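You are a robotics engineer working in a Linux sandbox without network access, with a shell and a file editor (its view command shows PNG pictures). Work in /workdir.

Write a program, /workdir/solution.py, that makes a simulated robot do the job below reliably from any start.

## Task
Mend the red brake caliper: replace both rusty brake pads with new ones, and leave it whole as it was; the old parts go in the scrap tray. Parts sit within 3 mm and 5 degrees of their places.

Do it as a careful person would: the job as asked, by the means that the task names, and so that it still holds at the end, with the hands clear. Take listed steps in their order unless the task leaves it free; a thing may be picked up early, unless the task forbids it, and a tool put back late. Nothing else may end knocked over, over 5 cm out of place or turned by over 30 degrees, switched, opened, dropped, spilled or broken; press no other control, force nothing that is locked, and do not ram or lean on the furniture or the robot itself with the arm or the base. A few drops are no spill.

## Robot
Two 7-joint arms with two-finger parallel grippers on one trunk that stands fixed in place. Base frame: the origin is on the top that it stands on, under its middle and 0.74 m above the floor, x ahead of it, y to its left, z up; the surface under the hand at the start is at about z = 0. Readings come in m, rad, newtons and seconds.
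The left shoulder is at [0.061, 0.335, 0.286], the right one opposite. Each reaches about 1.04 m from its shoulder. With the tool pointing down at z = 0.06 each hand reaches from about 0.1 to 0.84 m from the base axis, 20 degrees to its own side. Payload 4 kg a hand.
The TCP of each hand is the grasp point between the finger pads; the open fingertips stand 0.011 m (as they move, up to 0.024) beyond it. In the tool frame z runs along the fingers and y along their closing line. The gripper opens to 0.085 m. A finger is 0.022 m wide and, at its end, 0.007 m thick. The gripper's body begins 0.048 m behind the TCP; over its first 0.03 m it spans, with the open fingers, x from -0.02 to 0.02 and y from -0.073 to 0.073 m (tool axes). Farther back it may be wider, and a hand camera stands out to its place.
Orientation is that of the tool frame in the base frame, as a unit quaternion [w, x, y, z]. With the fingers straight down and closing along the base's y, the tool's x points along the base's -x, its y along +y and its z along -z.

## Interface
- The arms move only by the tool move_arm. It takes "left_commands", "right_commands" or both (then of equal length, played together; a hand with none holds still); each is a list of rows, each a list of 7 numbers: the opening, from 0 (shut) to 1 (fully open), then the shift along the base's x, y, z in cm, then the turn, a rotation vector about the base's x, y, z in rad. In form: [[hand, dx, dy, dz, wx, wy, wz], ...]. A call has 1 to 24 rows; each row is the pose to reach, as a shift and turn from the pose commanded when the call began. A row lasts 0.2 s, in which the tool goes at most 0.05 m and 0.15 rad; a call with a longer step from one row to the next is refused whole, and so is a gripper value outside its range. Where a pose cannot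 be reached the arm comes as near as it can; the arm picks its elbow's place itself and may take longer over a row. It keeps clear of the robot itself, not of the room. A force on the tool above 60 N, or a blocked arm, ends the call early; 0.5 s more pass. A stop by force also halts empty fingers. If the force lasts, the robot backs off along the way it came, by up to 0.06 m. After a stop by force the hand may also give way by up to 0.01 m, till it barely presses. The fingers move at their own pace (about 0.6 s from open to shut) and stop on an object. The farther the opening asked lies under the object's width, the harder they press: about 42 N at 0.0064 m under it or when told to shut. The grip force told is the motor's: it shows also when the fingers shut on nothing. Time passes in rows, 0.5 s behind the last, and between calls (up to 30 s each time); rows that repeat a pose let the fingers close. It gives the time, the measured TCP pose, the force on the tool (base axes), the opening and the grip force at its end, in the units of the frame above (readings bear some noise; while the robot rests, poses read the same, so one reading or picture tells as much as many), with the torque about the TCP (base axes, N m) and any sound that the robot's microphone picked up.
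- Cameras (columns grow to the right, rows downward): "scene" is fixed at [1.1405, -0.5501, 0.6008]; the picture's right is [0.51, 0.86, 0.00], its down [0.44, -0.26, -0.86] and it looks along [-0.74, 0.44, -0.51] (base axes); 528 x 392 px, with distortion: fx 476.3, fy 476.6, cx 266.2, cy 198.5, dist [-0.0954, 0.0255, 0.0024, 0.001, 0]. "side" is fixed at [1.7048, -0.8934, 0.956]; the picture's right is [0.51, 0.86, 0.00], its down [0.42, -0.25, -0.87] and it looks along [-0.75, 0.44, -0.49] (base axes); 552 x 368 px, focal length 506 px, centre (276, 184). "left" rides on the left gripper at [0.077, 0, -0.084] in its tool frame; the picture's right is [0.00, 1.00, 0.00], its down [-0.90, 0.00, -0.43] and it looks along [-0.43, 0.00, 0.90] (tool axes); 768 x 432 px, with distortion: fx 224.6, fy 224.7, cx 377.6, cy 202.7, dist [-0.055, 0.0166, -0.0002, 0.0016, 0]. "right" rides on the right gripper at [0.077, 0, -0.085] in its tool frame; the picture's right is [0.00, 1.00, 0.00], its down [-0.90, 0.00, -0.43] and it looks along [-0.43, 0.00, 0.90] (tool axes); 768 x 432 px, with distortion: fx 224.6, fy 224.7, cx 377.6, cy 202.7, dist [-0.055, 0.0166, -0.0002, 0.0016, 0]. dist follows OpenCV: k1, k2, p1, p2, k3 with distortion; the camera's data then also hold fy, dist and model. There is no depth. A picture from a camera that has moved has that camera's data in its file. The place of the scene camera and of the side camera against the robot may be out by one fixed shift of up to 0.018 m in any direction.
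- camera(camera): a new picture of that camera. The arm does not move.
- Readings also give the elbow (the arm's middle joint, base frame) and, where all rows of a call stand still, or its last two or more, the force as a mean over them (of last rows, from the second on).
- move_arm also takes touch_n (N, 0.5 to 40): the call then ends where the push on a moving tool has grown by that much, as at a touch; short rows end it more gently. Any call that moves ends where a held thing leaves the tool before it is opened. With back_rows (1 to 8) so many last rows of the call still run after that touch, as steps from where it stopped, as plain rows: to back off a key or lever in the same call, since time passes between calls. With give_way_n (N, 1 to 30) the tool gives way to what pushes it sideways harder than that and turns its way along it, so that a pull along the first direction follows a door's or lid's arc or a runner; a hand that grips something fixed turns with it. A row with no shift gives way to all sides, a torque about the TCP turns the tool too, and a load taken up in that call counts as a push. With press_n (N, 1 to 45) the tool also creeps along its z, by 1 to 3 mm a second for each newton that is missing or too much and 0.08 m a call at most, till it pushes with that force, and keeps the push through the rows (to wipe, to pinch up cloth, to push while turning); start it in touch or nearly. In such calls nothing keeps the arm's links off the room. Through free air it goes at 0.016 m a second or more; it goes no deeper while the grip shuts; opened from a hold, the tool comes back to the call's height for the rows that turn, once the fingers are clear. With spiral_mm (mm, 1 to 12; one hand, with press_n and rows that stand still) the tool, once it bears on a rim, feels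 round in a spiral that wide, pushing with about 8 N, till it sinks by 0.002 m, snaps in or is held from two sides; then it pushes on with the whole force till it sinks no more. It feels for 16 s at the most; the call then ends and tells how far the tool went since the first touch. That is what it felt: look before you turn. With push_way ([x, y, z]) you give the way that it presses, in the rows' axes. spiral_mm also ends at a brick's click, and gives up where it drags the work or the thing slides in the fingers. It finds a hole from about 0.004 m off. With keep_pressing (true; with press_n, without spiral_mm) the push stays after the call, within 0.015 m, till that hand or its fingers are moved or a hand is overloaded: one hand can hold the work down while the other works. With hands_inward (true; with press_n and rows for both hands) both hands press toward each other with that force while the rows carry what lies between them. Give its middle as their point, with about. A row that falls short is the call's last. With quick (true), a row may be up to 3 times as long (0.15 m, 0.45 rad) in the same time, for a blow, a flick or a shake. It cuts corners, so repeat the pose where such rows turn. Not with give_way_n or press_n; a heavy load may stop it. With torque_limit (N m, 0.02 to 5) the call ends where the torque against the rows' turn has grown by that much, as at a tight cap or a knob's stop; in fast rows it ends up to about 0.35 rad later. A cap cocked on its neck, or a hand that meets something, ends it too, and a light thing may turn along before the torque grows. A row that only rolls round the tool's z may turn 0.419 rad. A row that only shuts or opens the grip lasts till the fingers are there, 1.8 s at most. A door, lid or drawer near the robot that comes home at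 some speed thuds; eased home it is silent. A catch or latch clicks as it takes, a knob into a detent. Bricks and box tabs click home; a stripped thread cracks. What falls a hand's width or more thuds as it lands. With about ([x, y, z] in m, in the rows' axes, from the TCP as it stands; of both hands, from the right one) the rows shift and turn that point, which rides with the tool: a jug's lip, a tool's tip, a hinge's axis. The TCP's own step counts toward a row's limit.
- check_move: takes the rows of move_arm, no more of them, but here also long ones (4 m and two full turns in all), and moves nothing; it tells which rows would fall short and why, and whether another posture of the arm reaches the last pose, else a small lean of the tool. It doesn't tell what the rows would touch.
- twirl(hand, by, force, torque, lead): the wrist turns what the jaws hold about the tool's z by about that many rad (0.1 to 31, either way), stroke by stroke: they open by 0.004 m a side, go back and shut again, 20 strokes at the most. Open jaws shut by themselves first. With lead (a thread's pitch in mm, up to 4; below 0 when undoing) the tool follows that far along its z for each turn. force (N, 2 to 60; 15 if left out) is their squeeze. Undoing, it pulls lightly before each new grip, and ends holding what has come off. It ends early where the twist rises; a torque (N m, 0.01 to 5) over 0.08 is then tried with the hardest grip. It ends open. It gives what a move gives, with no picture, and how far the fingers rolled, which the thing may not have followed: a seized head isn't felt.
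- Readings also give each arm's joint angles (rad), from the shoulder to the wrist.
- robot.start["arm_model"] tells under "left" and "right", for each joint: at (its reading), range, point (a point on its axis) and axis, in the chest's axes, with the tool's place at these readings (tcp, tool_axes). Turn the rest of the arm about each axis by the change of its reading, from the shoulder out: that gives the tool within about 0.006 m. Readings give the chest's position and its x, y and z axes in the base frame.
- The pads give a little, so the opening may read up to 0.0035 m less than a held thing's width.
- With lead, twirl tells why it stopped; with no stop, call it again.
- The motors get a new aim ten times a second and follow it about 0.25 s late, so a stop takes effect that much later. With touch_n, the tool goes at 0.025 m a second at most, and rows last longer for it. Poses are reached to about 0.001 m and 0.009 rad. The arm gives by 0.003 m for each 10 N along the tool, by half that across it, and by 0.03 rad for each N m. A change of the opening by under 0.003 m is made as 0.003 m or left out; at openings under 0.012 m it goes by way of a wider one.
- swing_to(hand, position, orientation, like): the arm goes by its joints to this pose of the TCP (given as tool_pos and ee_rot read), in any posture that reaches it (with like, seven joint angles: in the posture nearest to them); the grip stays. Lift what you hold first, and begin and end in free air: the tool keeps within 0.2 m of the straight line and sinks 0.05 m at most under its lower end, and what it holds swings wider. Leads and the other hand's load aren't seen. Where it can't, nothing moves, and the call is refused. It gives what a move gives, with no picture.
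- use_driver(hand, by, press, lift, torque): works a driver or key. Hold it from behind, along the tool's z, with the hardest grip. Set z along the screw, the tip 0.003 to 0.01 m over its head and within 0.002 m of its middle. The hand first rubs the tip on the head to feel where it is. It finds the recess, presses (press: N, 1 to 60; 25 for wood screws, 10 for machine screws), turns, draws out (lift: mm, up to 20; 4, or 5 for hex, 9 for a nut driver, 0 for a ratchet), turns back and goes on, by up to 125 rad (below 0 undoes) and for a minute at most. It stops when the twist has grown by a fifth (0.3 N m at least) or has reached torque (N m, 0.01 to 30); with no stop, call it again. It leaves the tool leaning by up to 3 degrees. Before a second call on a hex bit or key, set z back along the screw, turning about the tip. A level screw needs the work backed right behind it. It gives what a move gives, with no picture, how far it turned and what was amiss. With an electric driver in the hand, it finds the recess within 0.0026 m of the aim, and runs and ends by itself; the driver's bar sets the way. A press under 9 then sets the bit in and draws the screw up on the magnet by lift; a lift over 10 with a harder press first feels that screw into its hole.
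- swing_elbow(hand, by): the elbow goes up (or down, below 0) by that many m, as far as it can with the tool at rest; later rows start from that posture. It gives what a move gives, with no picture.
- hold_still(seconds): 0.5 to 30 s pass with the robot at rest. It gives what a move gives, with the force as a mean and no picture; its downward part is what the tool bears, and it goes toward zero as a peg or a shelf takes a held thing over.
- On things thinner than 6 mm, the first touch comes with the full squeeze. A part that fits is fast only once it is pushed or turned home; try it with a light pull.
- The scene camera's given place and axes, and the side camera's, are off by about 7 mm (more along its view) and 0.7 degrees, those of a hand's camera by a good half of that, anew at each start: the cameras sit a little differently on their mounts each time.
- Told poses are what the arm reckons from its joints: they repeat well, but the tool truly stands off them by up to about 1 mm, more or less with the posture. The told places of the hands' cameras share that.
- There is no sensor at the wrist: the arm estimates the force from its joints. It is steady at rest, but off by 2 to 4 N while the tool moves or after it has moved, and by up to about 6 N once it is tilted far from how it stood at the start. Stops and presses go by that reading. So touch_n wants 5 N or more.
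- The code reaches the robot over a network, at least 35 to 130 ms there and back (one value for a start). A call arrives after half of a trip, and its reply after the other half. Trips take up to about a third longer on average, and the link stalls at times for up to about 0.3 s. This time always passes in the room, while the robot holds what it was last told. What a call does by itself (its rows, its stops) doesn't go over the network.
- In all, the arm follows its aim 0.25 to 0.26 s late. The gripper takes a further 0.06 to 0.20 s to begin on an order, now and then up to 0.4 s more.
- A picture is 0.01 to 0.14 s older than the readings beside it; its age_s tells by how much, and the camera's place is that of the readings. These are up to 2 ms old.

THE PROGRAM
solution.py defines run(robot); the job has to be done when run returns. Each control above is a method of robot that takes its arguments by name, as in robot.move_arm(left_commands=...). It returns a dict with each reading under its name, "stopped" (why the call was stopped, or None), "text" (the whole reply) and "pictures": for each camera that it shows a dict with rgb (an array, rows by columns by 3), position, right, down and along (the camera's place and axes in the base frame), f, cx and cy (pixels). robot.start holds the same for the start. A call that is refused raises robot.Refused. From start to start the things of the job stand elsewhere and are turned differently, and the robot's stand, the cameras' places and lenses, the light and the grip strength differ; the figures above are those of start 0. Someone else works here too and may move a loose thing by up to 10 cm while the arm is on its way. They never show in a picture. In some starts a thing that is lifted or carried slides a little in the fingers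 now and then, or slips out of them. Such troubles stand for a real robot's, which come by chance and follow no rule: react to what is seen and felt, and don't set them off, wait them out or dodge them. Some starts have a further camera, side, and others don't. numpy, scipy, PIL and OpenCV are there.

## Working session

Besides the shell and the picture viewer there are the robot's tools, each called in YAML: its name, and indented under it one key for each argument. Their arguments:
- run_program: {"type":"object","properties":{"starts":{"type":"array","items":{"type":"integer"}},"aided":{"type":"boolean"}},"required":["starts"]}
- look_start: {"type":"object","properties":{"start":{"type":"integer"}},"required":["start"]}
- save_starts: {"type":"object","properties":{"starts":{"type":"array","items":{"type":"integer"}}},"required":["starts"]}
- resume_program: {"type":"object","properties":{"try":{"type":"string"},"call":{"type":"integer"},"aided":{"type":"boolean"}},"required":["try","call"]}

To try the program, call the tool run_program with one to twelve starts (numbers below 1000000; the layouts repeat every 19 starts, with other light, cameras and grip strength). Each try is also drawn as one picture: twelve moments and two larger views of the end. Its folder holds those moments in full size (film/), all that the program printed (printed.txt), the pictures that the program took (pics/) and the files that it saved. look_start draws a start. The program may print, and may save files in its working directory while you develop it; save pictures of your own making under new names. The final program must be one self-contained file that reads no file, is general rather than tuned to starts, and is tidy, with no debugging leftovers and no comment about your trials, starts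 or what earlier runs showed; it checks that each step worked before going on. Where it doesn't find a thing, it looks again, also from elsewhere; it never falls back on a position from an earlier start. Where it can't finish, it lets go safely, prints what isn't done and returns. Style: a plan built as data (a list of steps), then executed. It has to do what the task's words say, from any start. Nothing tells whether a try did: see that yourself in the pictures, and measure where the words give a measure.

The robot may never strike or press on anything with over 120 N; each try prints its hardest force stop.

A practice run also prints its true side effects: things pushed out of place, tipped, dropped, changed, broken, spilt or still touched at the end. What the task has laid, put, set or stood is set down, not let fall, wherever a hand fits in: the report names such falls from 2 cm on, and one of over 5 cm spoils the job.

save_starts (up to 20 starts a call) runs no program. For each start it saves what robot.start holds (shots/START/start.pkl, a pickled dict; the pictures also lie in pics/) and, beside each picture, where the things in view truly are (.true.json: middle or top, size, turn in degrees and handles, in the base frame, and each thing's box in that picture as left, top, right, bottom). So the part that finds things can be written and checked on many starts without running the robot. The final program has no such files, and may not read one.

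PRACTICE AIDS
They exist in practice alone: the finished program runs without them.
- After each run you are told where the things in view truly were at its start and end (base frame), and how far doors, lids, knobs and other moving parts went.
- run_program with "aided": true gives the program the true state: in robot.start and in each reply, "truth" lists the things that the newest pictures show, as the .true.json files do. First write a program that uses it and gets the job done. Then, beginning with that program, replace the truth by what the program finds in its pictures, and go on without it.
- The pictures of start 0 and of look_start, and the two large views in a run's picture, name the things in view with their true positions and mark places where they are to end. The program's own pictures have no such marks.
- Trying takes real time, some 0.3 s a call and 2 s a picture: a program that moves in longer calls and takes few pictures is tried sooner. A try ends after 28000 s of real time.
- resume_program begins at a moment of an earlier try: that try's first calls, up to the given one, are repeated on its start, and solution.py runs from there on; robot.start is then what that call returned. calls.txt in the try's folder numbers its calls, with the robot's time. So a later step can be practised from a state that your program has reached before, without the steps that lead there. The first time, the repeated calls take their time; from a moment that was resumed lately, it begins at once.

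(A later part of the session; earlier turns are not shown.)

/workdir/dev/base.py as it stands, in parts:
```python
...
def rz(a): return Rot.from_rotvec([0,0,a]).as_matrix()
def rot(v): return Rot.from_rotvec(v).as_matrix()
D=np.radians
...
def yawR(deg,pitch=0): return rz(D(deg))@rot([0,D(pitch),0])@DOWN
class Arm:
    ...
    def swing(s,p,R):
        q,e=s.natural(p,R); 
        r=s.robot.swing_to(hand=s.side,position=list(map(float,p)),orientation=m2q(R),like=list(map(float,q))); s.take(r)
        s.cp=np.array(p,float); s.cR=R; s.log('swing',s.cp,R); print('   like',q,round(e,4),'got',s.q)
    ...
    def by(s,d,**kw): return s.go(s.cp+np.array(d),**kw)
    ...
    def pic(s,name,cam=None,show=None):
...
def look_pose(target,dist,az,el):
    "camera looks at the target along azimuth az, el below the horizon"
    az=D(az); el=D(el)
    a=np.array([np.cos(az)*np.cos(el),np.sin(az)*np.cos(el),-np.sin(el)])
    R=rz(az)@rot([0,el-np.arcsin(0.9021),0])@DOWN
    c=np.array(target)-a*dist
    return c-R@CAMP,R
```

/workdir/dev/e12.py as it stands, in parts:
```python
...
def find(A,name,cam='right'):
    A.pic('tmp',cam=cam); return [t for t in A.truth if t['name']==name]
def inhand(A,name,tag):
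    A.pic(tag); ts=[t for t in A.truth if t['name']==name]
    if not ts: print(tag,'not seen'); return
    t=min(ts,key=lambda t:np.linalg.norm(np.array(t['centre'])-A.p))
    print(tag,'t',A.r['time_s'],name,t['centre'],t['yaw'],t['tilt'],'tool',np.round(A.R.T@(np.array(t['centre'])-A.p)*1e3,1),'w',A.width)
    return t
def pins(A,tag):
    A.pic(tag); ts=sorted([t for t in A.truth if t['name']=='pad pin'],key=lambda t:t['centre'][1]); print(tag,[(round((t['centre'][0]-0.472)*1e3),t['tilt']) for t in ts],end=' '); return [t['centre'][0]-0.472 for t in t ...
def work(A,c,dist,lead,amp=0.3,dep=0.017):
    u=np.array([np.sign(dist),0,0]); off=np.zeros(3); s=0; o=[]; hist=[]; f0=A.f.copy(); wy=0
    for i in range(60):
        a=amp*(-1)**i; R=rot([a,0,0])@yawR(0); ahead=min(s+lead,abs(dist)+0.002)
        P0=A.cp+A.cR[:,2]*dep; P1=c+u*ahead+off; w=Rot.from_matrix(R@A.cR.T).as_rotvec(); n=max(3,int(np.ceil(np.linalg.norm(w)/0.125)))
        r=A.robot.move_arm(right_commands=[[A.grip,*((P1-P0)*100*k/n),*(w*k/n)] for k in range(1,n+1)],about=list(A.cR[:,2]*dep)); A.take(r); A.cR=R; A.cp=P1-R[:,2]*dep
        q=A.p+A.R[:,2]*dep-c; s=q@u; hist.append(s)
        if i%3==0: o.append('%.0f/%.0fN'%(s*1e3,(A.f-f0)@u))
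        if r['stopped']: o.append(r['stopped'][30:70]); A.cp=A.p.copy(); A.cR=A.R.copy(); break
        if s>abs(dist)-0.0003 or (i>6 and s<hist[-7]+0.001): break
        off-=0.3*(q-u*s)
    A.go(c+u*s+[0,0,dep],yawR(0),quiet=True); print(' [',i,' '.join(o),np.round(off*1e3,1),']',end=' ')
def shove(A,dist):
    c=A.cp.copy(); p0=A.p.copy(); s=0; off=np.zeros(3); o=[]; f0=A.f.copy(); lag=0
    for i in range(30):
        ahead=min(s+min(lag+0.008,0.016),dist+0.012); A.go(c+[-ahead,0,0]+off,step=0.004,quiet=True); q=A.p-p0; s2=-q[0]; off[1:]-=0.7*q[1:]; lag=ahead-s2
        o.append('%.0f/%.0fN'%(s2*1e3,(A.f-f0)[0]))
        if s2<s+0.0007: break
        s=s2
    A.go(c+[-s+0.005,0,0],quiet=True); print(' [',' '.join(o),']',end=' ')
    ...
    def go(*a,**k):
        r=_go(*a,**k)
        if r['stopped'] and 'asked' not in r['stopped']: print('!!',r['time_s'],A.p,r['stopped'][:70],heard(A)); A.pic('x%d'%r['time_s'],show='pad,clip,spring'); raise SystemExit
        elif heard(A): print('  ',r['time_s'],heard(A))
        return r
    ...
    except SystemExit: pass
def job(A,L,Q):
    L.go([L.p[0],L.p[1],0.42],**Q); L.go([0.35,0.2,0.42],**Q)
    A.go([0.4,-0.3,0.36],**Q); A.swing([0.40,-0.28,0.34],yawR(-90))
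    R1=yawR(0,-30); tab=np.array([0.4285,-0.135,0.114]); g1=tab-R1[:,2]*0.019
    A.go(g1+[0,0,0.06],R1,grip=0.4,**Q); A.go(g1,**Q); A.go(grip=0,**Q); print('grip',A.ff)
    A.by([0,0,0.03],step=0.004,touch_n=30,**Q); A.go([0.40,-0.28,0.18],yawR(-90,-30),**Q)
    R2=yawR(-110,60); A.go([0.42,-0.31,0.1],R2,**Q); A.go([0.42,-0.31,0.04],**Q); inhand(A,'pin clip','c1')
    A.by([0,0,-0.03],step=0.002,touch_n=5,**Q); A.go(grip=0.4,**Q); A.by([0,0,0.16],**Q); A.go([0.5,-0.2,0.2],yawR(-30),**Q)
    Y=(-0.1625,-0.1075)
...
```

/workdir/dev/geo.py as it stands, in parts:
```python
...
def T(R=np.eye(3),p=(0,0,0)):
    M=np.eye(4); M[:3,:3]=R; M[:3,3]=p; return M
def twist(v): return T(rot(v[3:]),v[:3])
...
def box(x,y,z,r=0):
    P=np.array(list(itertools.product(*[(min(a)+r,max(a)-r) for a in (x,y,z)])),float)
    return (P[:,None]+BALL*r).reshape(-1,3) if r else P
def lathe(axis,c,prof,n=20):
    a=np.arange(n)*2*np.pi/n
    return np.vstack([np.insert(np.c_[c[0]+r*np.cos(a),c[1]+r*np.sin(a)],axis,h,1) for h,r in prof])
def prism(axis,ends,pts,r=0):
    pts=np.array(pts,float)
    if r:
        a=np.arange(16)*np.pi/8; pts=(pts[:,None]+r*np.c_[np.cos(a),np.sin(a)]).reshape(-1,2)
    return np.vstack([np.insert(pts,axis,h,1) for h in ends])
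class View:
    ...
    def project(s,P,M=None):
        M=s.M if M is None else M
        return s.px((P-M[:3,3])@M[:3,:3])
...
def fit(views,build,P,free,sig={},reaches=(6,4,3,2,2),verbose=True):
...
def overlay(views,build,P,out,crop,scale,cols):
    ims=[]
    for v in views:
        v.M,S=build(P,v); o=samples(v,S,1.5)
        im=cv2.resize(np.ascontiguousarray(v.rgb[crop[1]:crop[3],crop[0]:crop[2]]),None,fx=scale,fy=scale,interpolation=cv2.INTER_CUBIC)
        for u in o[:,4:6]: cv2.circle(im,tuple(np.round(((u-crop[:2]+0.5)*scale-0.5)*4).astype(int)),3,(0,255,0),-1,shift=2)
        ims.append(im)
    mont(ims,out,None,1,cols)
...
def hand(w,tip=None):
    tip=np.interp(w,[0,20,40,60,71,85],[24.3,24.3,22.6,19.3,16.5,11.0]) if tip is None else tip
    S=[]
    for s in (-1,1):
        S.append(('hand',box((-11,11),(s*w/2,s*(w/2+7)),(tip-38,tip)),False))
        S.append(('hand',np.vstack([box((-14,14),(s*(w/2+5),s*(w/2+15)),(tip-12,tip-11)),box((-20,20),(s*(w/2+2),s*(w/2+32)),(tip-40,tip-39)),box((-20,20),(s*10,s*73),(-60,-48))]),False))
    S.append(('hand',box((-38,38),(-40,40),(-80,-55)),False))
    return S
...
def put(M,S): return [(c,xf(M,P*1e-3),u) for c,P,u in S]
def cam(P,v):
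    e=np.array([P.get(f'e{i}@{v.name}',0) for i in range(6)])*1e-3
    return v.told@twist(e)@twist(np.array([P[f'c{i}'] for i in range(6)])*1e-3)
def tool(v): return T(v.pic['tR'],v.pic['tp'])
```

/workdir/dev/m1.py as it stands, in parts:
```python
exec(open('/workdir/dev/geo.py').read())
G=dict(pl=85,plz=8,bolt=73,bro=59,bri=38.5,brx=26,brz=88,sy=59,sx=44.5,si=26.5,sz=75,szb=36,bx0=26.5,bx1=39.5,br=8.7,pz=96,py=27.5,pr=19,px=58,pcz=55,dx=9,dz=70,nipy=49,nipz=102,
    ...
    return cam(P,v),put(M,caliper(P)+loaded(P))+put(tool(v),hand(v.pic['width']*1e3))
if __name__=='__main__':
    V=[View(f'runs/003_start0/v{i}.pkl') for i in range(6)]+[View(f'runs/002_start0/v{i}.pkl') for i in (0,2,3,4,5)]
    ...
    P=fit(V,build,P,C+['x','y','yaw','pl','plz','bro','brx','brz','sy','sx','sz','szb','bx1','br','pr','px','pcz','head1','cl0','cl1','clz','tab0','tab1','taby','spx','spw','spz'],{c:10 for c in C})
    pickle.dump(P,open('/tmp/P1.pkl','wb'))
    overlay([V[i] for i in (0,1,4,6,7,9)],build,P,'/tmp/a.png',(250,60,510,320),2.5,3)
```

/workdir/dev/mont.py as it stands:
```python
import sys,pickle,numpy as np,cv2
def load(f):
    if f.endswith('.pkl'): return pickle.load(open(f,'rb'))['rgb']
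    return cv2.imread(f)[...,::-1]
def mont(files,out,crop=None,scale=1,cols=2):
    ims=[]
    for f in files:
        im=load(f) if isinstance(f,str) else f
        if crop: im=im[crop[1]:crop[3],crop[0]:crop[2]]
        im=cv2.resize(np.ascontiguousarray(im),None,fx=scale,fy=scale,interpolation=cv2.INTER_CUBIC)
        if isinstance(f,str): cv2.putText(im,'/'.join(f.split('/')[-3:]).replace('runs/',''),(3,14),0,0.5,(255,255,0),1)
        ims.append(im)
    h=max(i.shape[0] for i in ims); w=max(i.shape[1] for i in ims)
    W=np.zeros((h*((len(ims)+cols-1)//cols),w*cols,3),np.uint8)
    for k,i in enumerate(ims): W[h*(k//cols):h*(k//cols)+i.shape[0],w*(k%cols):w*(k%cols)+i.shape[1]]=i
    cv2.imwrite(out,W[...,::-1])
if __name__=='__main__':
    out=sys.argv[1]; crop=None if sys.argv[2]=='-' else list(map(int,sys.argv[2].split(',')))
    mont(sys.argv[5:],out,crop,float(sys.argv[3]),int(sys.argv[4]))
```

```bash
cd /workdir; cat > dev/rect.py <<'E'
exec(open('/workdir/dev/geo.py').read())
P1=pickle.load(open('/tmp/P1.pkl','rb')) if os.path.exists('/tmp/P1.pkl') else dict(c0=2.9,c1=-1.7,c2=9.6,c3=-2.6,c4=2.8,c5=4.7)
def V(f):
    v=View(f); v.M=cam(P1,v); return v
def rect(f,o,u,w,ru,rw,k=6,gain=1.0):
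    v=V(f); a=np.arange(ru[0],ru[1],1/k); b=np.arange(rw[1],rw[0],-1/k)
    X=np.array(o)+1e-3*(a[None,:,None]*np.array(u)+b[:,None,None]*np.array(w)); uv=v.project(X).astype(np.float32)
    im=cv2.remap(v.rgb,uv[...,0],uv[...,1],cv2.INTER_CUBIC); im=np.clip(255*(im/255.)**(1/gain),0,255).astype(np.uint8)
    for x in range(int(np.ceil(ru[0]/10))*10,ru[1],10):
        im[::6,int((x-ru[0])*k)]=(0,255,0); cv2.putText(im,str(x),(int((x-ru[0])*k),12),0,0.4,(255,255,0))
    for y in range(int(np.ceil(rw[0]/10))*10,rw[1],10):
        im[min(len(im)-1,int((rw[1]-y)*k)),::6]=(0,255,0); cv2.putText(im,str(y),(0,int((rw[1]-y)*k)),0,0.4,(255,255,0))
    return im
def truth(f,name):
    t=pickle.load(open(f,'rb'))['truth']; t=t['things'] if isinstance(t,dict) else t
    return [x for x in t if x['name']==name]
E
cat > dev/m2.py <<'E'
exec(open('/workdir/dev/rect.py').read())
print({k:round(P1[k],1) for k in ('c0','c1','c2','c3','c4','c5')})
ims=[]
R='runs/003_start0/'
ims.append(rect(R+'r4.pkl',(0.198-0.0075,-0.155,0.004),(0,1,0),(0,0,1),(-50,50),(-5,75),gain=1.6))
ims.append(rect(R+'r1.pkl',(0.262+0.0075,-0.155,0.004),(0,1,0),(0,0,1),(-50,50),(-5,75),gain=1.8))
f='runs/007_start0/d12.pkl'
for t in truth(f,'rusty brake pad'):
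    c=t['centre']; a=rz(D(t['yaw'])); print(t); ims.append(rect(f,(c[0],c[1],0.011),a[:,1],a[:,0],(-50,50),(-40,40),gain=1.6))
f='runs/008_start0/c1.pkl'; t=truth(f,'pin clip')[0]; a=rz(D(-110)); c=t['centre']
ims.append(rect(f,(c[0],c[1],0.031),a[:,1],a[:,0],(-50,50),(-40,40)))
f='runs/005_start0/s3.pkl'; t=truth(f,'cross spring')[0]; a=rz(D(t['yaw'])); c=t['centre']; print(t)
ims.append(rect(f,(c[0],c[1],0.006),a[:,1],a[:,0],(-50,50),(-40,40)))
mont(ims,'/tmp/a.png',None,1,3)
E
python3 dev/m2.py
```

```text
{'c0': np.float64(2.8), 'c1': np.float64(-1.7), 'c2': np.float64(9.6), 'c3': np.float64(-2.6), 'c4': np.float64(2.8), 'c5': np.float64(4.7)}
{'name': 'rusty brake pad', 'centre': [0.703, -0.08, 0.008], 'size': [0.008, 0.076, 0.065], 'yaw': -24.0, 'tilt': 90, 'foot_top_z': [0.004, 0.012]}
{'name': 'rusty brake pad', 'centre': [0.762, -0.109, 0.008], 'size': [0.008, 0.076, 0.065], 'yaw': -29.0, 'tilt': 90, 'foot_top_z': [0.004, 0.012]}
{'name': 'cross spring', 'centre': [0.36, -0.27, 0.012], 'size': [0.057, 0.071, 0.023], 'yaw': 0.0, 'tilt': 0, 'foot_top_z': [0.0, 0.023]}
```

View /tmp/a.png

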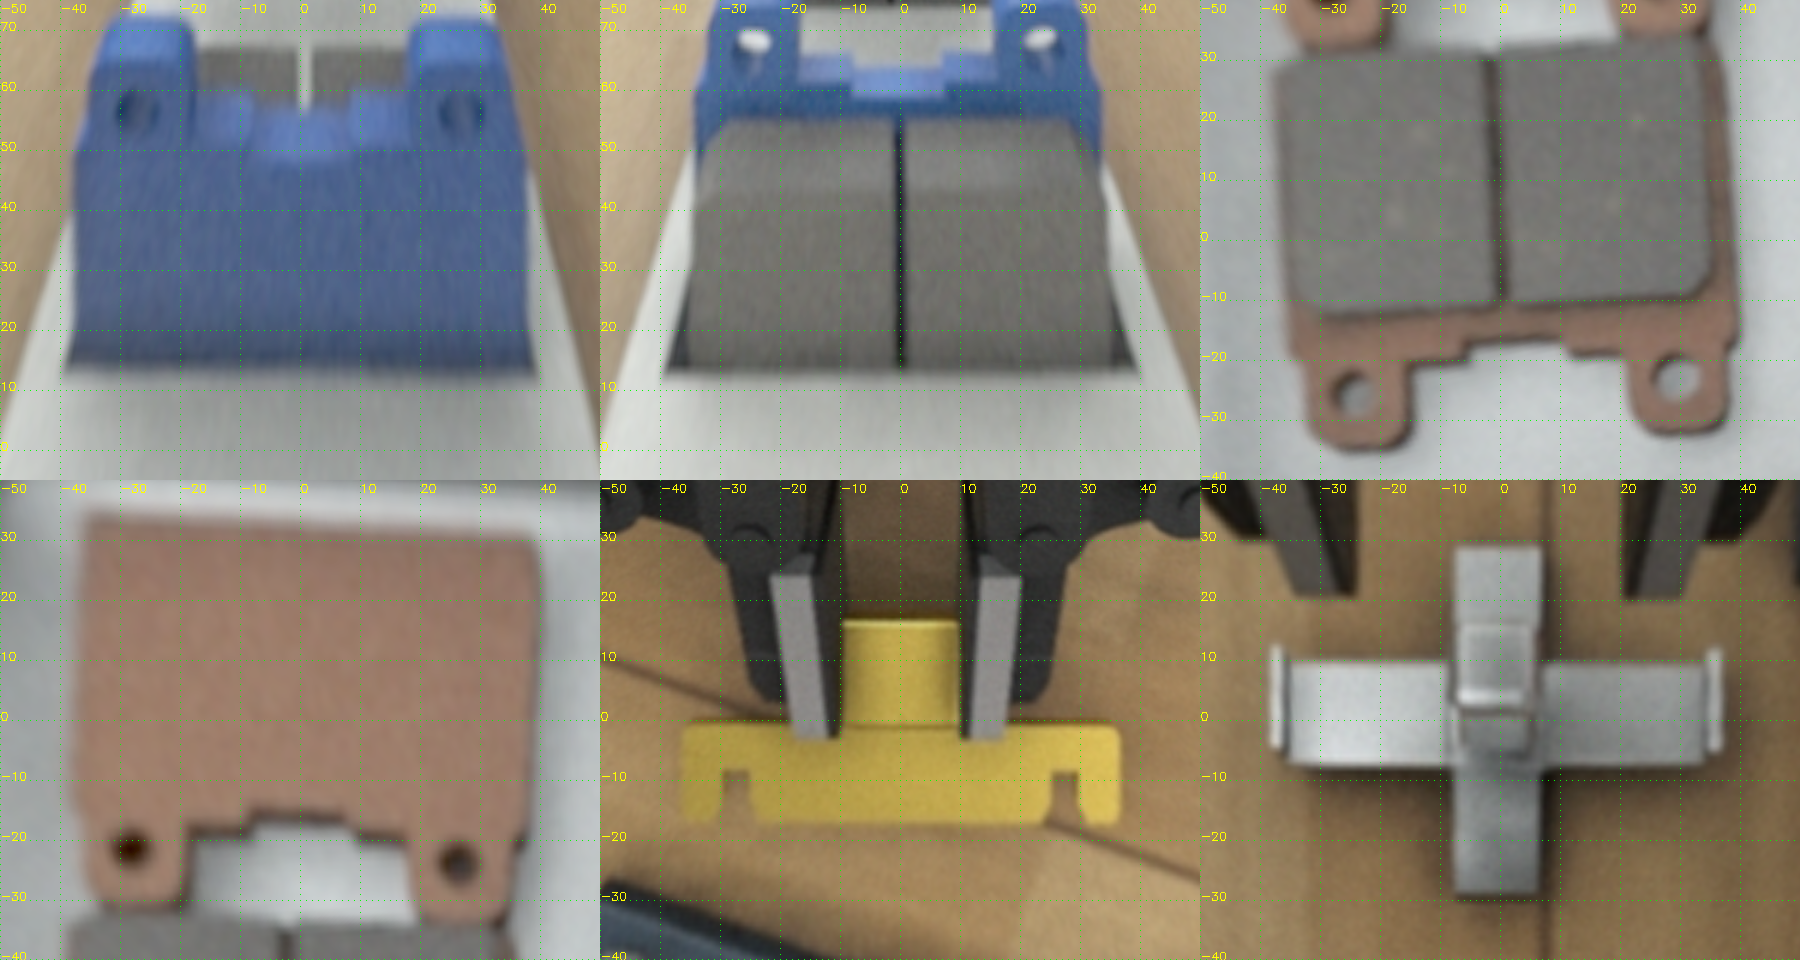

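```bash
cd /workdir; python3 - <<'E'
s=open('dev/e12.py').read()
head=s.split('def job(')[0].replace("R=rot([a,0,0])@yawR(0)","R=rot([a,0,0])@yawR(180)").replace("A.go(c+u*s+[0,0,dep],yawR(0),quiet=True)","A.go(c+u*s+[0,0,dep],yawR(180),quiet=True)")
body='''def shots(A,name,tgt,views):
    for i,(d,az,el) in enumerate(views):
        p,R=look_pose(tgt,d,az,el); A.go([p[0],p[1],max(p[2],0.2)],R,grip=1,quiet=True); A.go(p,R,quiet=True); A.pic(f'{name}{i}'); A.go([p[0],p[1],max(p[2],0.2)],quiet=True)
def job(A,L,Q):
    L.go([L.p[0],L.p[1],0.42],**Q); L.go([0.35,0.2,0.42],**Q)
    A.go([0.4,-0.3,0.36],**Q); A.swing([0.40,-0.28,0.34],yawR(-90))
    R1=yawR(0,-30); tab=np.array([0.4285,-0.135,0.114]); g1=tab-R1[:,2]*0.019
    A.go(g1+[0,0,0.06],R1,grip=0.4,**Q); A.go(g1,**Q); A.go(grip=0,**Q); print('grip',A.ff)
    A.by([0,0,0.03],step=0.004,touch_n=30,**Q); A.go([0.40,-0.28,0.18],yawR(-90,-30),**Q)
    R2=yawR(-110,60); A.go([0.42,-0.31,0.1],R2,**Q); A.go([0.42,-0.31,0.04],**Q)
    A.by([0,0,-0.03],step=0.002,touch_n=5,**Q); print(A.r['stopped']); A.go(grip=0.4,**Q); A.by([0,0,0.16],**Q); A.go([0.5,-0.2,0.2],yawR(-120),**Q)
    Y=(-0.1625,-0.1075); spots=([0.52,-0.27],[0.53,-0.32])
    for k,y in enumerate(Y):
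        e=0
        for it in range(6):
            x=0.523+e if e<0.024 else 0.497+e
            A.go([x,y,0.16],yawR(180),grip=0.026/0.085,**Q); A.go([x,y,0.113],**Q); A.go(grip=0,**Q)
            if e>=0.024: work(A,np.array([x,y,0.096]),0.093-e,0.012,0.2); break
            work(A,np.array([x,y,0.096]),0.03-e,0.007)
            A.go(grip=0.3,**Q); A.by([0,0,0.05],**Q); e=pins(A,f'q{k}')[-1]if k else pins(A,f'q{k}')[0]; print()
        inhand(A,'pad pin',f'ph{k}'); A.go([0.6,-0.27,0.12],**Q); A.go([spots[k][0]+0.06,spots[k][1],0.04],**Q); A.by([0,0,-0.03],step=0.002,touch_n=5); A.go(grip=0.25,**Q); A.by([0,0,0.05],**Q); inhand(A,'pad pin',f'pb{k}'); A.by([0,0,0.08],**Q)
    A.go([0.47,-0.135,0.17],**Q); A.go([0.47,-0.135,0.118],**Q); A.go(grip=0,**Q)
    A.by([0,0,0.04],touch_n=10,**Q); A.go([0.31,-0.27,0.16],yawR(-150),**Q); A.go([0.31,-0.27,0.045],**Q); inhand(A,'cross spring','s1'); A.by([0,0,-0.03],step=0.002,touch_n=5,**Q); A.go(grip=0.3,**Q); A.by([0,0,0.13],**Q)
    shots(A,'sp',[0.31,-0.27,0.012],[(0.12,-150,70),(0.13,-150,35),(0.13,-60,35),(0.13,-105,40)])
    for k,x in enumerate((0.4925,0.4475)):
        A.go([x,-0.135,0.18],yawR(-90),grip=0.24,**Q); A.go([x,-0.135,0.101],**Q); A.go(grip=0,**Q)
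        A.by([0,0,0.075],step=0.01,touch_n=15,**Q)
        if A.r['stopped']: print('lift stopped'); return
        t=find(A,'scrap','scene')[0]; ty=t['yaw']; u=rz(D(ty))[:,0]; c=np.array(t['top'])
        R=rz(D(ty))@rot([0,-D(45),0])@yawR(-90); b=c+u*(0.0 if k else 0.066); g=b-R[:,2]*0.064
        A.go([0.6,-0.16,0.18],**Q); A.go(g+[0,0,0.06],R,**Q); A.go(g+[0,0,0.012],**Q); A.by([0,0,-0.03],step=0.002,touch_n=5,**Q)
        A.go(grip=0.22,**Q); A.go(A.cp-R[:,2]*0.04,step=0.01,**Q); A.by([0,0,0.11],**Q); A.go([0.58,-0.16,0.2],yawR(-90),**Q)
    shots(A,'t',[0.729,-0.093,0.01],[(0.2,-20,55),(0.22,-70,60)])
    shots(A,'e',[0.47,-0.135,0.08],[(0.15,-10,65),(0.15,-90,65),(0.16,-135,50),(0.15,-180,65),(0.15,-270,65),(0.17,-180,40)])
    A.go([0.47,-0.135,0.2],yawR(-90),**Q)
    for k,(sg,yaw) in enumerate(((-1,-90),(1,-270))):
        A.go([0.3,-0.16,0.2],yawR(-90),grip=0.35,**Q)
        t=max([t for t in find(A,'new brake pad') if t['centre'][2]<0.05],key=lambda t:t['centre'][0]); c=np.array(t['centre'])
        A.go(c+[0,0,0.1],**Q); A.go([c[0],c[1],0.064],**Q); A.go(grip=0,**Q); A.by([0,0,0.04],step=0.01,touch_n=15,**Q); A.by([0.03,0,0.08],**Q)
        if k: A.go([0.4,-0.135,0.185],yawR(-180),**Q)
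        x=0.47+sg*0.0185
        A.go([x-sg*0.004,-0.135,0.185],yawR(yaw),**Q); A.go([x-sg*0.004,-0.135,0.172],**Q); t=inhand(A,'new brake pad',f'n{k}1')
        if not t or A.width<0.01: return
        off=np.array(t['centre'])-A.p; x-=off[0]; y=-0.135-off[1]
        A.go([x-sg*0.004,y,0.150],step=0.005,touch_n=8); A.go([x,y,0.150],step=0.003)
        A.go([x,y,0.094],step=0.004,touch_n=8); inhand(A,'new brake pad',f'n{k}2')
        if A.p[2]>0.108: return
        A.go(grip=0.3,**Q); A.by([0,0,0.08],**Q); inhand(A,'new brake pad',f'n{k}3')
        if k: A.go([0.4,-0.2,0.185],yawR(-180),**Q)
    t=find(A,'cross spring')[0]; c=np.array(t['centre']); print('  spring',c,t['yaw'],t['tilt'])
    A.go([c[0],c[1],0.17],yawR(-150),grip=0.3,**Q); A.go([c[0],c[1],0.0345],**Q); A.go(grip=0,**Q); A.by([0,0,0.12],**Q); A.go([0.47,-0.135,0.15],yawR(180),**Q); t=inhand(A,'cross spring','s4'); off=np.array(t['centre'])-A.p; A.go([0.47-off[0],-0.135-off[1],0.13],**Q); A.by([0,0,-0.018],step=0.004,touch_n=8); A.go(grip=0.3,**Q); A.by([0,0,0.05],**Q); inhand(A,'cross spring','s5')
    for k,y in enumerate(Y):
        A.go([spots[k][0],spots[k][1],0.15],**Q); t=min([t for t in find(A,'pad pin') if t['centre'][2]<0.02],key=lambda t:abs(t['centre'][1]-spots[k][1])); c=np.array(t['centre']); print('  pin',t['centre'],t['yaw'],t['tilt'])
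        A.go([c[0]+0.003,c[1],0.032],yawR(180,1.73),grip=0.25,**Q); A.by([0,0,-0.015],step=0.002,touch_n=5); A.by([0,0,0.0012],**Q); A.go(grip=0,**Q); z=A.p[2]; A.by([0,0,0.11],**Q)
        A.go([0.575,y,0.125],yawR(180),**Q); A.go([0.571,y,0.096+z-0.00446],**Q); inhand(A,'pad pin',f'pi{k}')
        A.by([-0.02,0,0],step=0.002,touch_n=7); dep=z-0.00446; c=A.cp-[0,0,dep]; work(A,c,0.524-c[0],0.007,0.25,dep); A.go(grip=0.3,**Q); A.by([0,0,0.05],**Q); e=pins(A,'r')[-1 if k else 1]; twist=False
        for it in range(6):
            if twist:
                x=0.523+e-0.003*(e>0.01); A.go([x,y,0.16],grip=0.026/0.085,**Q); A.go([x,y,0.113],**Q); A.go(grip=0,**Q); work(A,np.array([x,y,0.096]),-min(e,0.014),0.007); A.go(grip=0.3,**Q)
            else:
                x=0.524+e+0.015; A.go([x,y+0.002,0.15],grip=0,**Q); A.go([x,y+0.002,0.114],**Q); shove(A,e+0.004)
            A.by([0,0,0.05],**Q); e=pins(A,f'r{k}')[-1 if k else 1]; twist=not twist; print()
            if e<0.0008: break
    A.go([0.42,-0.25,0.18],yawR(-90),**Q)
    t=find(A,'pin clip')[0]; c=np.array(t['centre']); print('  clip',t['centre'],t['yaw'],t['tilt'])
    R2=yawR(-110,60); u=rz(D(-110))[:,0]; tb=c+u*0.008; g=tb-R2[:,2]*0.019; g[2]=0.0235
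    A.go(g+[0,0,0.08],R2,grip=0.4,**Q); A.go(g+[0,0,0.006],**Q); A.by([0,0,-0.015],step=0.002,touch_n=5); A.by([0,0,0.001],**Q); A.go(grip=0,**Q); inhand(A,'pin clip','c3'); A.by([0,0,0.14],**Q)
    A.go([0.40,-0.25,0.18],yawR(-90,-30),**Q); A.go(g1+[0,0,0.03],R1,**Q); t=inhand(A,'pin clip','c4'); off=np.array(t['centre'])-A.p; g=np.array([0.4285,-0.135,0.106])-off
    A.go(g+[0,0,0.02],**Q); A.go(g+[0,0,-0.008],step=0.002,touch_n=25); inhand(A,'pin clip','c5'); A.go(grip=0.4,**Q); A.by([0,0,0.1],**Q); inhand(A,'pin clip','c6')
'''
open('dev/e14.py','w').write(head+body)
E
cat dev/base.py dev/kin.py dev/e14.py > solution.py
```

```text
(no output)
```

run_program:
  starts: [0]
  aided: true

```text
start 0: the program ran to its end; ended at 343 s after 230 calls; force stops 0; side effects: bc pad right is still touched; picture: runs/015_start0/film.png
truly, at the start (base frame, m): new brake pad middle [0.198, -0.155, 0.036], turned 0.0 degrees; new brake pad middle [0.262, -0.155, 0.036], turned 0.0 degrees; cross spring middle [0.47, -0.135, 0.095], turned 0.0 degrees; pad pin middle [0.472, -0.162, 0.096], turned -92.0 degrees; pad pin middle [0.472, -0.108, 0.096], turned -92.0 degrees; pin clip middle [0.429, -0.135, 0.106], turned 0.0 degrees; rusty brake pad middle [0.448, -0.135, 0.072], turned 0.0 degrees; rusty brake pad middle [0.492, -0.135, 0.072], turned 180.0 degrees; scrap top [0.729, -0.093, 0.004], turned -26.0 degrees; leaflet middle [0.569, 0.152, 0.133], turned -4.0 degrees; scrap tray middle [0.729, -0.093, 0.015], turned -26.0 degrees
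truly, at the end (base frame, m): new brake pad middle [0.198, -0.155, 0.036], turned 0.0 degrees; new brake pad middle [0.454, -0.134, 0.107], turned 6.0 degrees; cross spring middle [0.31, -0.27, 0.012], turned 30.0 degrees; pad pin middle [0.555, -0.269, 0.004], turned 82.0 degrees; pad pin middle [0.564, -0.32, 0.004], turned 82.0 degrees; pin clip middle [0.428, -0.288, 0.003], turned -111.0 degrees; rusty brake pad middle [0.704, -0.081, 0.008], turned -23.0 degrees; rusty brake pad middle [0.763, -0.11, 0.008], turned -28.0 degrees; scrap top [0.729, -0.093, 0.004], turned -26.0 degrees; scrap tray middle [0.729, -0.093, 0.015], turned -26.0 degrees; leaflet middle [0.569, 0.152, 0.133], turned -4.0 degrees
   [ 400.  -280.2  339.9] [-3.4  3.6  3.5] 
   like [ 0.1341  0.0815 -0.0089  1.667   0.0007  1.393   1.4278] 0.0 got [0.197, 0.082, 0.061, 1.667, -0.005, 1.395, 1.44]
grip 41.2
   18.2 heard: pop
stopped in row 12 (right hand): the force on the tool changed by as much as was asked; the commanded pose now lies on the row's line, as far along as the tool got
 [ 21 1/-10N 5/-11N 10/-8N 15/-11N 19/-9N 24/-11N 28/-4N 30/-7N [ 0.  -2.9  1.7] ] q0 [(28, 89), (0, 90)] 
 [ 11 4/-15N 20/-11N 35/-12N 50/-12N [ 0.  -2.6  3.1] ] ph0 t 98.0 pad pin [0.568, -0.162, 0.096] 87.0 89 tool [-24.9   0.7  17.3] w 0.0056
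   [ 580.8 -269.1   24.2] [-0.3  1.1  3.2] touch
pb0 t 105.5 pad pin [0.555, -0.269, 0.004] 82.0 88 tool [-24.7  -0.2  70.7] w 0.0208
 [ 26 -1/-10N 3/-11N 8/-7N 11/-10N 16/-5N 19/-12N 23/-6N 26/-11N 29/-4N [ 0.  -0.2  1.6] ] q1 [(83, 88), (28, 89)] 
 [ 16 2/-18N 14/-10N 25/-12N 36/-14N 46/-13N 57/-13N [ 0. -1.  3.] ] ph1 t 184.6 pad pin [0.565, -0.107, 0.096] 85.0 89 tool [-26.   -0.2  17.5] w 0.0056
   [ 589.7 -319.8   24.4] [-2.7  1.8  3.4] touch
pb1 t 192.6 pad pin [0.564, -0.32, 0.004] 82.0 88 tool [-25.9   0.1  70.6] w 0.0208
s1 t 204.0 cross spring [0.31, -0.27, 0.022] 30.0 0 tool [ 0.9 -0.1 22.8] w 0.0141
n01 t 337.7 new brake pad [0.452, -0.135, 0.143] 6.0 4 tool [ 2.6 -0.2 28.5] w 0.0152
   [ 452.1 -138.2  166.5] [-1.5 -1.7  2.7] touch
   [ 453.9 -141.7  159.8] [-1.6 -7.2 19.2] 
   [ 454. -138.  132.] [0.1 0.8 2.1] touch
n02 t 343.0 new brake pad [0.454, -0.134, 0.107] 6.0 16 tool [ 4.2 -0.4 25. ] w 0.0147
```

```bash
cd /workdir; R=runs/015_start0; python3 dev/mont.py /tmp/a.png 270,100,490,300 2.3 4 $R/sp0.pkl $R/sp1.pkl $R/sp2.pkl $R/sp3.pkl $R/e0.pkl $R/e1.pkl $R/e2.pkl $R/e5.pkl $R/t0.pkl $R/t1.pkl; python3 dev/mont.py /tmp/b.png 260,130,500,432 2 4 $R/ph0.pkl $R/pb0.pkl $R/s1.pkl $R/n01.pkl
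```

```text
(no output)
```

View /tmp/a.png

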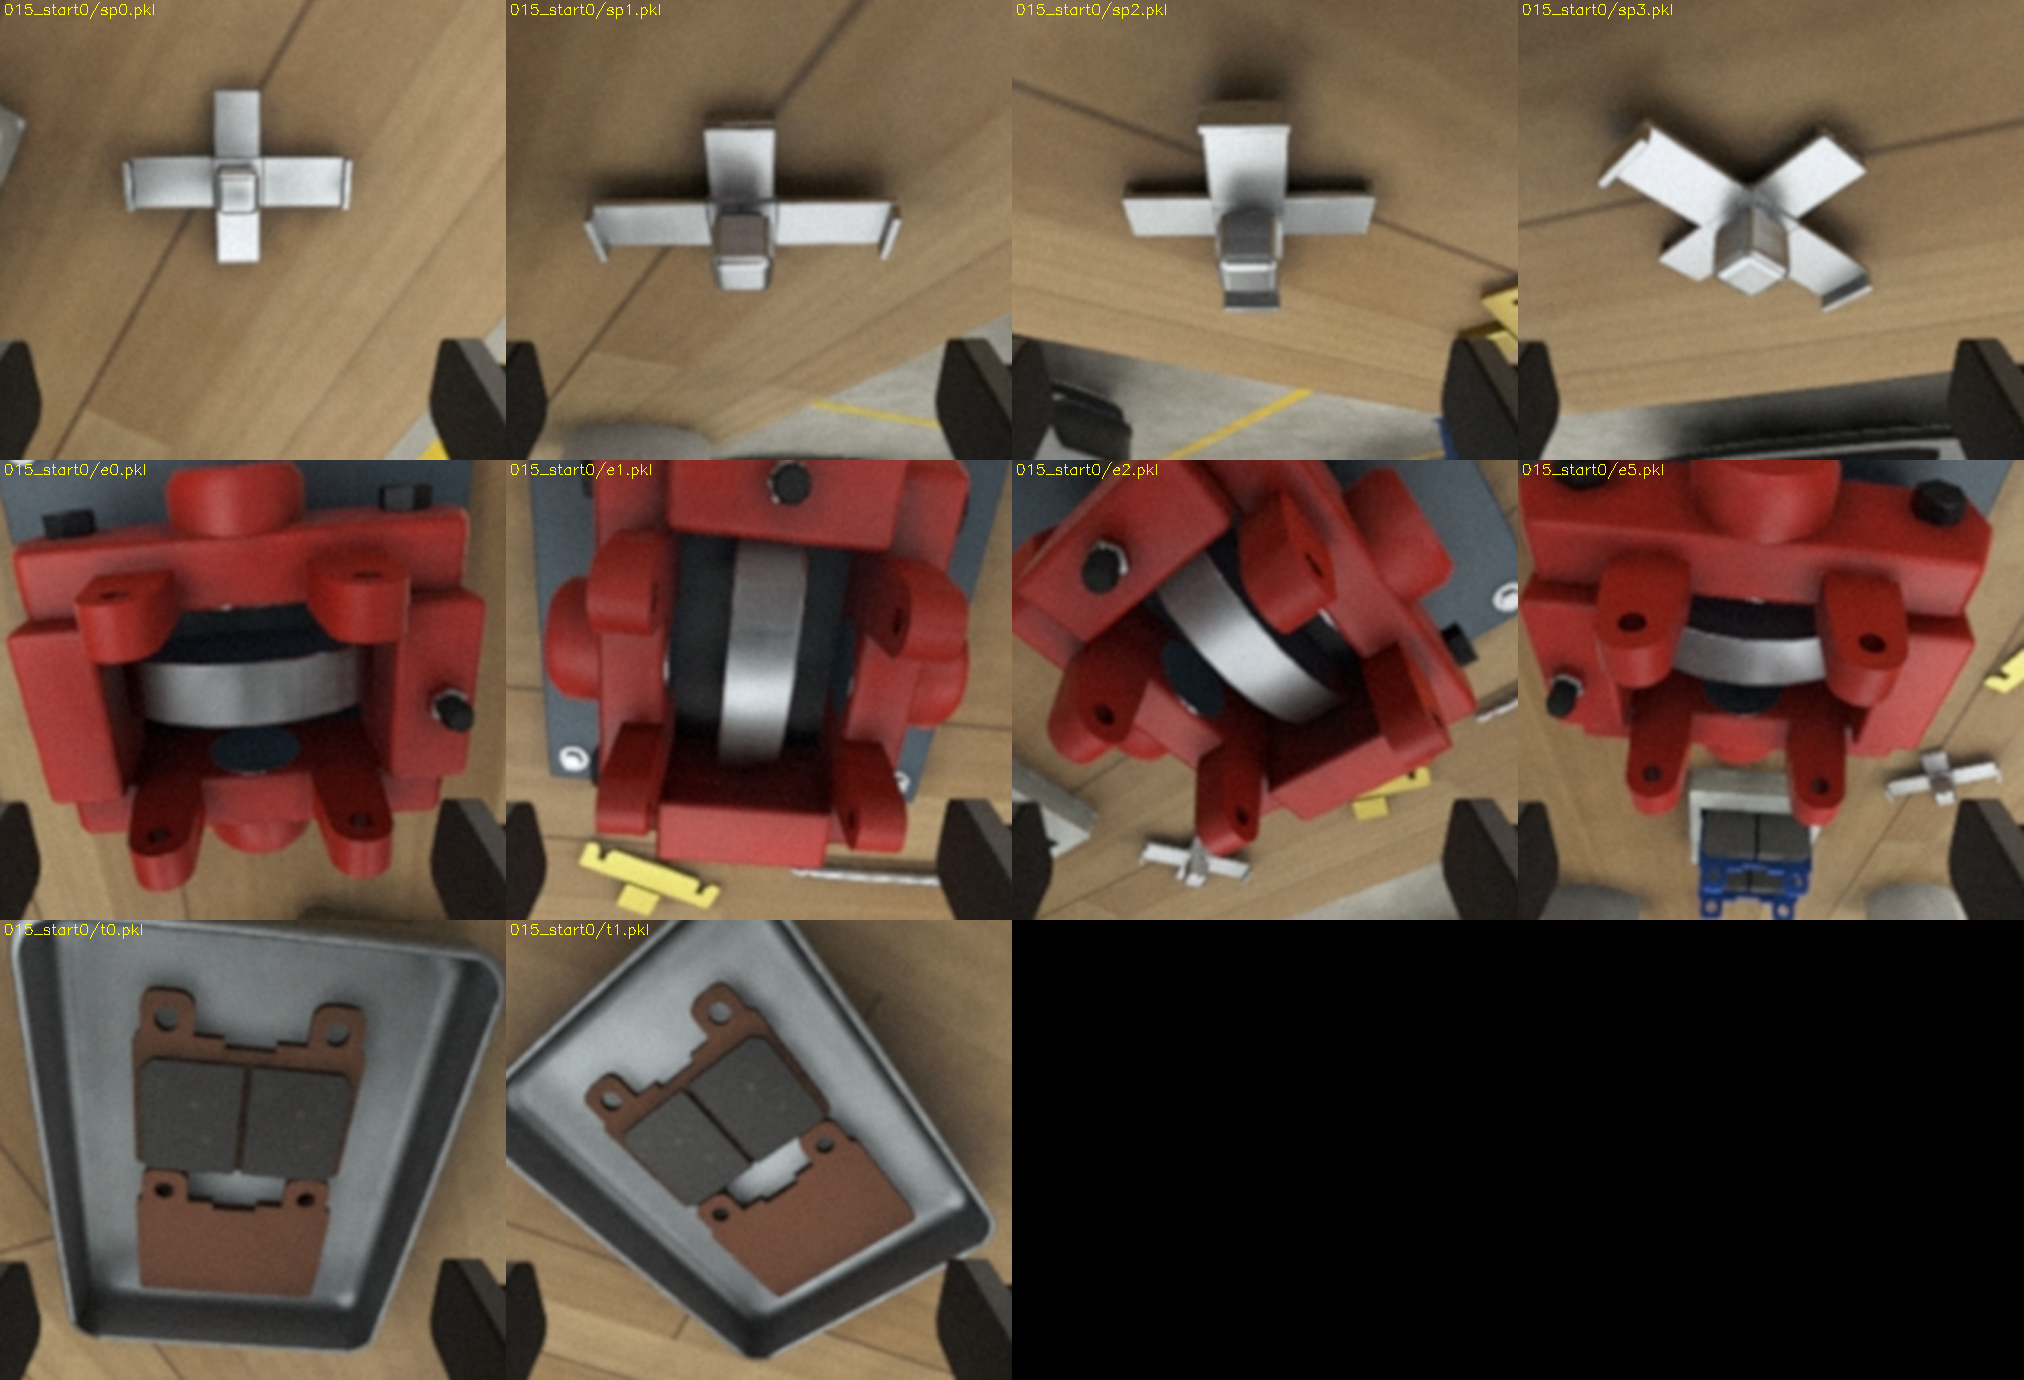

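View /tmp/b.png

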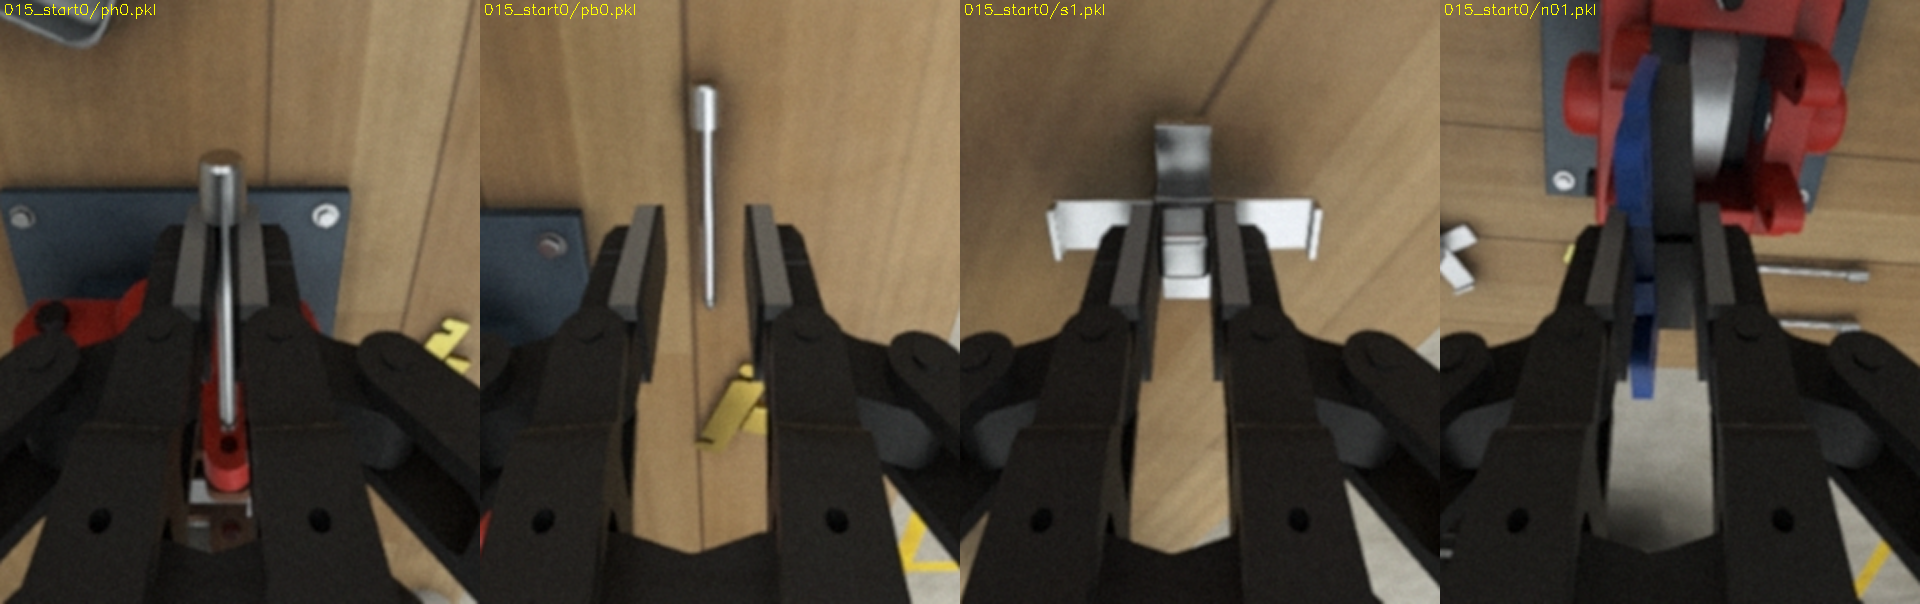

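```bash
cd /workdir; cat > dev/m3.py <<'E'
exec(open('/workdir/dev/geo.py').read())
import sys
OFF=float(sys.argv[1])
G=dict(pl=85.8,plz=6,bro=62.7,bri=38.5,brx=26.7,brz=78.5,sy=59.3,sym=65,sx=46.5,si=26.5,sz=70.3,szb=35,sch=6,bx0=26.5,bx1=39.1,br=8.5,pz=96,py=27.5,pr=19,px=61.6,pcz=51.5,dx=9,dz=72,dr=85,bin=14,bout=36,
 fx=11,ft=6.5,fl=37.5,tip85=11,tip40=22.5,tip20=24.3,tip0=24.3,fo=0)
def caliper(P):
    S=[('slate',box((-P['pl'],P['pl']),(-P['pl'],P['pl']),(0,P['plz'])),True),('dark',box((-26,26),(-45,45),(6,40)),False)]
    a=np.linspace(0.15,np.pi-0.15,24); S.append(('disc',prism(0,(-P['dx'],P['dx']),np.c_[P['dr']*np.cos(a),P['dz']-P['dr']+P['dr']*np.sin(a)]),True))
    S.append(('dark',lathe(2,(0,49),[(78,3.6),(94,3.6)]),False))
    for s in (-1,1):
        S.append(('red',box((-P['brx'],P['brx']),(s*P['bri'],s*P['bro']),(45,P['brz']),1),True))
        pts=[(t*y,z) for t in (-1,1) for y,z in ((P['sy'],P['sz']),(P['sym'],P['sz']-P['sch']),(P['sym'],P['szb']+P['sch']),(P['sy'],P['szb']))]
        S.append(('red',prism(0,(s*P['si'],s*P['sx']),pts),True))
        S.append(('red',lathe(0,(0,P['pcz']),[(s*40,P['pr']),(s*(P['px']-3),P['pr']),(s*P['px'],P['pr']-3)]),True))
        for t in (-1,1):
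            S.append(('red',np.vstack([lathe(0,(t*P['py'],P['pz']),[(s*P['bx0'],P['br']),(s*P['bx1'],P['br'])]),box((s*P['bx0'],s*P['bx1']),(t*P['bin'],t*P['bout']),(69,70))]),True))
            S.append(('bolt',lathe(2,(s*73,t*73),[(6,6),(10,4)]),False))
            S.append(('dark',lathe(0,(t*49,55),[(s*44,6),(s*51,6)]),False))
    return S
def fingers(P,w):
    tip=P['tip%d'%(5*round(w/5))]; w=w+P['fo']
    return [('pad',box((-P['fx'],P['fx']),(s*w/2,s*(w/2+P['ft'])),(tip-P['fl'],tip)),True) for s in (-1,1)]+[h for i,h in enumerate(hand(w,tip)) if i not in (0,2)]
def build(P,v):
    M=T(rz(P['yaw']*1e-3),np.array([0.47,-0.135,0])+np.array([P['x'],P['y'],P['z']])*1e-3)
    e=np.array([P.get(f'e{i}@{v.name}',0) for i in range(6)])*1e-3; K=tool(v)@twist(e)
    C=K@np.linalg.inv(tool(v))@v.told@twist(np.array([P[f'c{i}'] for i in range(6)])*1e-3)
    return C,(put(M,caliper(P)) if '/g' not in v.name else [])+put(K,fingers(P,v.pic['width']*1e3))
if __name__=='__main__':
    V=[View(f'runs/015_start0/e{i}.pkl') for i in range(6)]+[View(f'runs/003_start0/g{i}.pkl') for i in (85,40,20,0)]
    P=dict(G,x=0,y=0,z=0,yaw=0,c0=2.8,c1=-1.7,c2=9.6,c3=-2.6,c4=2.8,c5=4.7)
    C=[f'c{i}' for i in range(6)]; E=[f'e{i}@{v.name}' for v in V[:6] for i in range(6)]; P.update({e:0 for e in E}); sig={**{c:10 for c in C},**{f'e{i}':0.5 if i<3 else 1.5 for i in range(6)}}
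    P=fit(V,build,P,C+E+['x','y'],sig,(6,4))
    P=fit(V,build,P,C+E+['x','y','yaw']+[k for k in G if k not in ('py','pz')],{**sig,'tip85':0.3,'fx':0.3,'fo':0.3},(4,3,2,2,2))
    print(np.round([[P[f'e{i}@{v.name}'] for i in range(6)] for v in V[:6]],1))
    pickle.dump(P,open('/tmp/P3.pkl','wb'))
    overlay([V[i] for i in (0,1,2,5,6,8)],build,P,'/tmp/a.png',(240,70,520,340),2.3,3)
E
python3 dev/m3.py 0.5 & python3 dev/m3.py 0 > /tmp/o0.txt; wait; cat /tmp/o0.txt
```

```text
n 3427 median res 0.40 c0=3.22(0.12) c1=-1.22(0.13) c2=10.40(0.11) c3=1.27(0.90) c4=-0.78(0.92) c5=8.09(0.71) x=0.12(0.21) y=-0.19(0.21)
n 3437 median res 0.25 c0=2.99(0.24) c1=-1.53(0.26) c2=10.64(0.33) c3=0.63(1.74) c4=-0.57(1.54) c5=7.57(1.92) x=0.01(0.22) y=-0.11(0.21) yaw=0.81(2.35) pl=85.89(0.31) plz=5.84(0.55) bro=62.74(0.19) bri=38.91(0.14) brx=26.22(0.21) brz=78.16(0.30) sy=59.05(0.44) sym=66.19(0.23) sx=46.30(0.17) si=26.76(0.17) sz=69.58(0.35) szb=34.53(0.55) sch=8.15(0.87) bx0=26.34(0.16) bx1=38.89(0.13) br=8.17(0.14) pr=19.39(0.15) px=61.59(0.19) pcz=50.62(0.36) dx=9.84(0.11) dz=69.06(0.36) dr=82.20(2.40) bin=15.90(0.36) bout=37.99(0.58) fx=10.87(0.16) ft=6.44(0.23) fl=37.47(1.04) tip85=10.89(0.26) tip40=21.28(0.79) tip20=24.61(1.04) tip0=24.31(1.06) fo=0.40(0.16)
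[[ 0.8 -0.1 -0.9 -1.3 -0.7 -0.2]
 [ 0.3 -0.5 -1.  -0.9  2.  -0.1]
 [ 0.1 -0.  -0.6  1.7  0.6 -0.1]
 [ 0.3 -0.1 -0.8  1.1 -1.1  0.6]
 [ 0.4  0.3 -1.3 -0.3 -1.   0.2]
 [ 0.7  0.2 -1.2  0.6  0.3 -0.5]]
n 3431 median res 0.41 c0=3.33(0.12) c1=-1.11(0.13) c2=10.35(0.11) c3=-0.01(0.90) c4=0.53(0.92) c5=8.36(0.71) x=0.12(0.21) y=-0.19(0.21)
n 3440 median res 0.25 c0=3.08(0.24) c1=-1.42(0.26) c2=10.63(0.33) c3=-0.74(1.75) c4=0.79(1.54) c5=7.68(1.92) x=0.00(0.22) y=-0.11(0.21) yaw=1.01(2.34) pl=85.87(0.31) plz=5.82(0.56) bro=62.68(0.19) bri=38.90(0.14) brx=26.28(0.21) brz=78.27(0.30) sy=59.07(0.44) sym=66.18(0.23) sx=46.31(0.17) si=26.74(0.17) sz=69.56(0.35) szb=34.67(0.55) sch=8.32(0.87) bx0=26.34(0.15) bx1=38.89(0.13) br=8.20(0.14) pr=19.39(0.15) px=61.58(0.18) pcz=50.64(0.36) dx=9.84(0.11) dz=69.06(0.37) dr=82.28(2.22) bin=15.95(0.36) bout=37.98(0.59) fx=10.87(0.16) ft=6.43(0.23) fl=37.53(1.11) tip85=10.88(0.25) tip40=21.24(0.80) tip20=24.60(1.10) tip0=24.27(1.14) fo=0.41(0.16)
[[ 0.8 -0.1 -1.  -1.3 -0.7 -0.1]
 [ 0.3 -0.4 -1.  -0.9  1.9 -0.1]
 [ 0.1 -0.  -0.6  1.6  0.6 -0.1]
 [ 0.3 -0.1 -0.8  1.1 -1.1  0.8]
 [ 0.4  0.3 -1.3 -0.4 -0.9  0.2]
 [ 0.7  0.2 -1.2  0.7  0.3 -0.5]]
```

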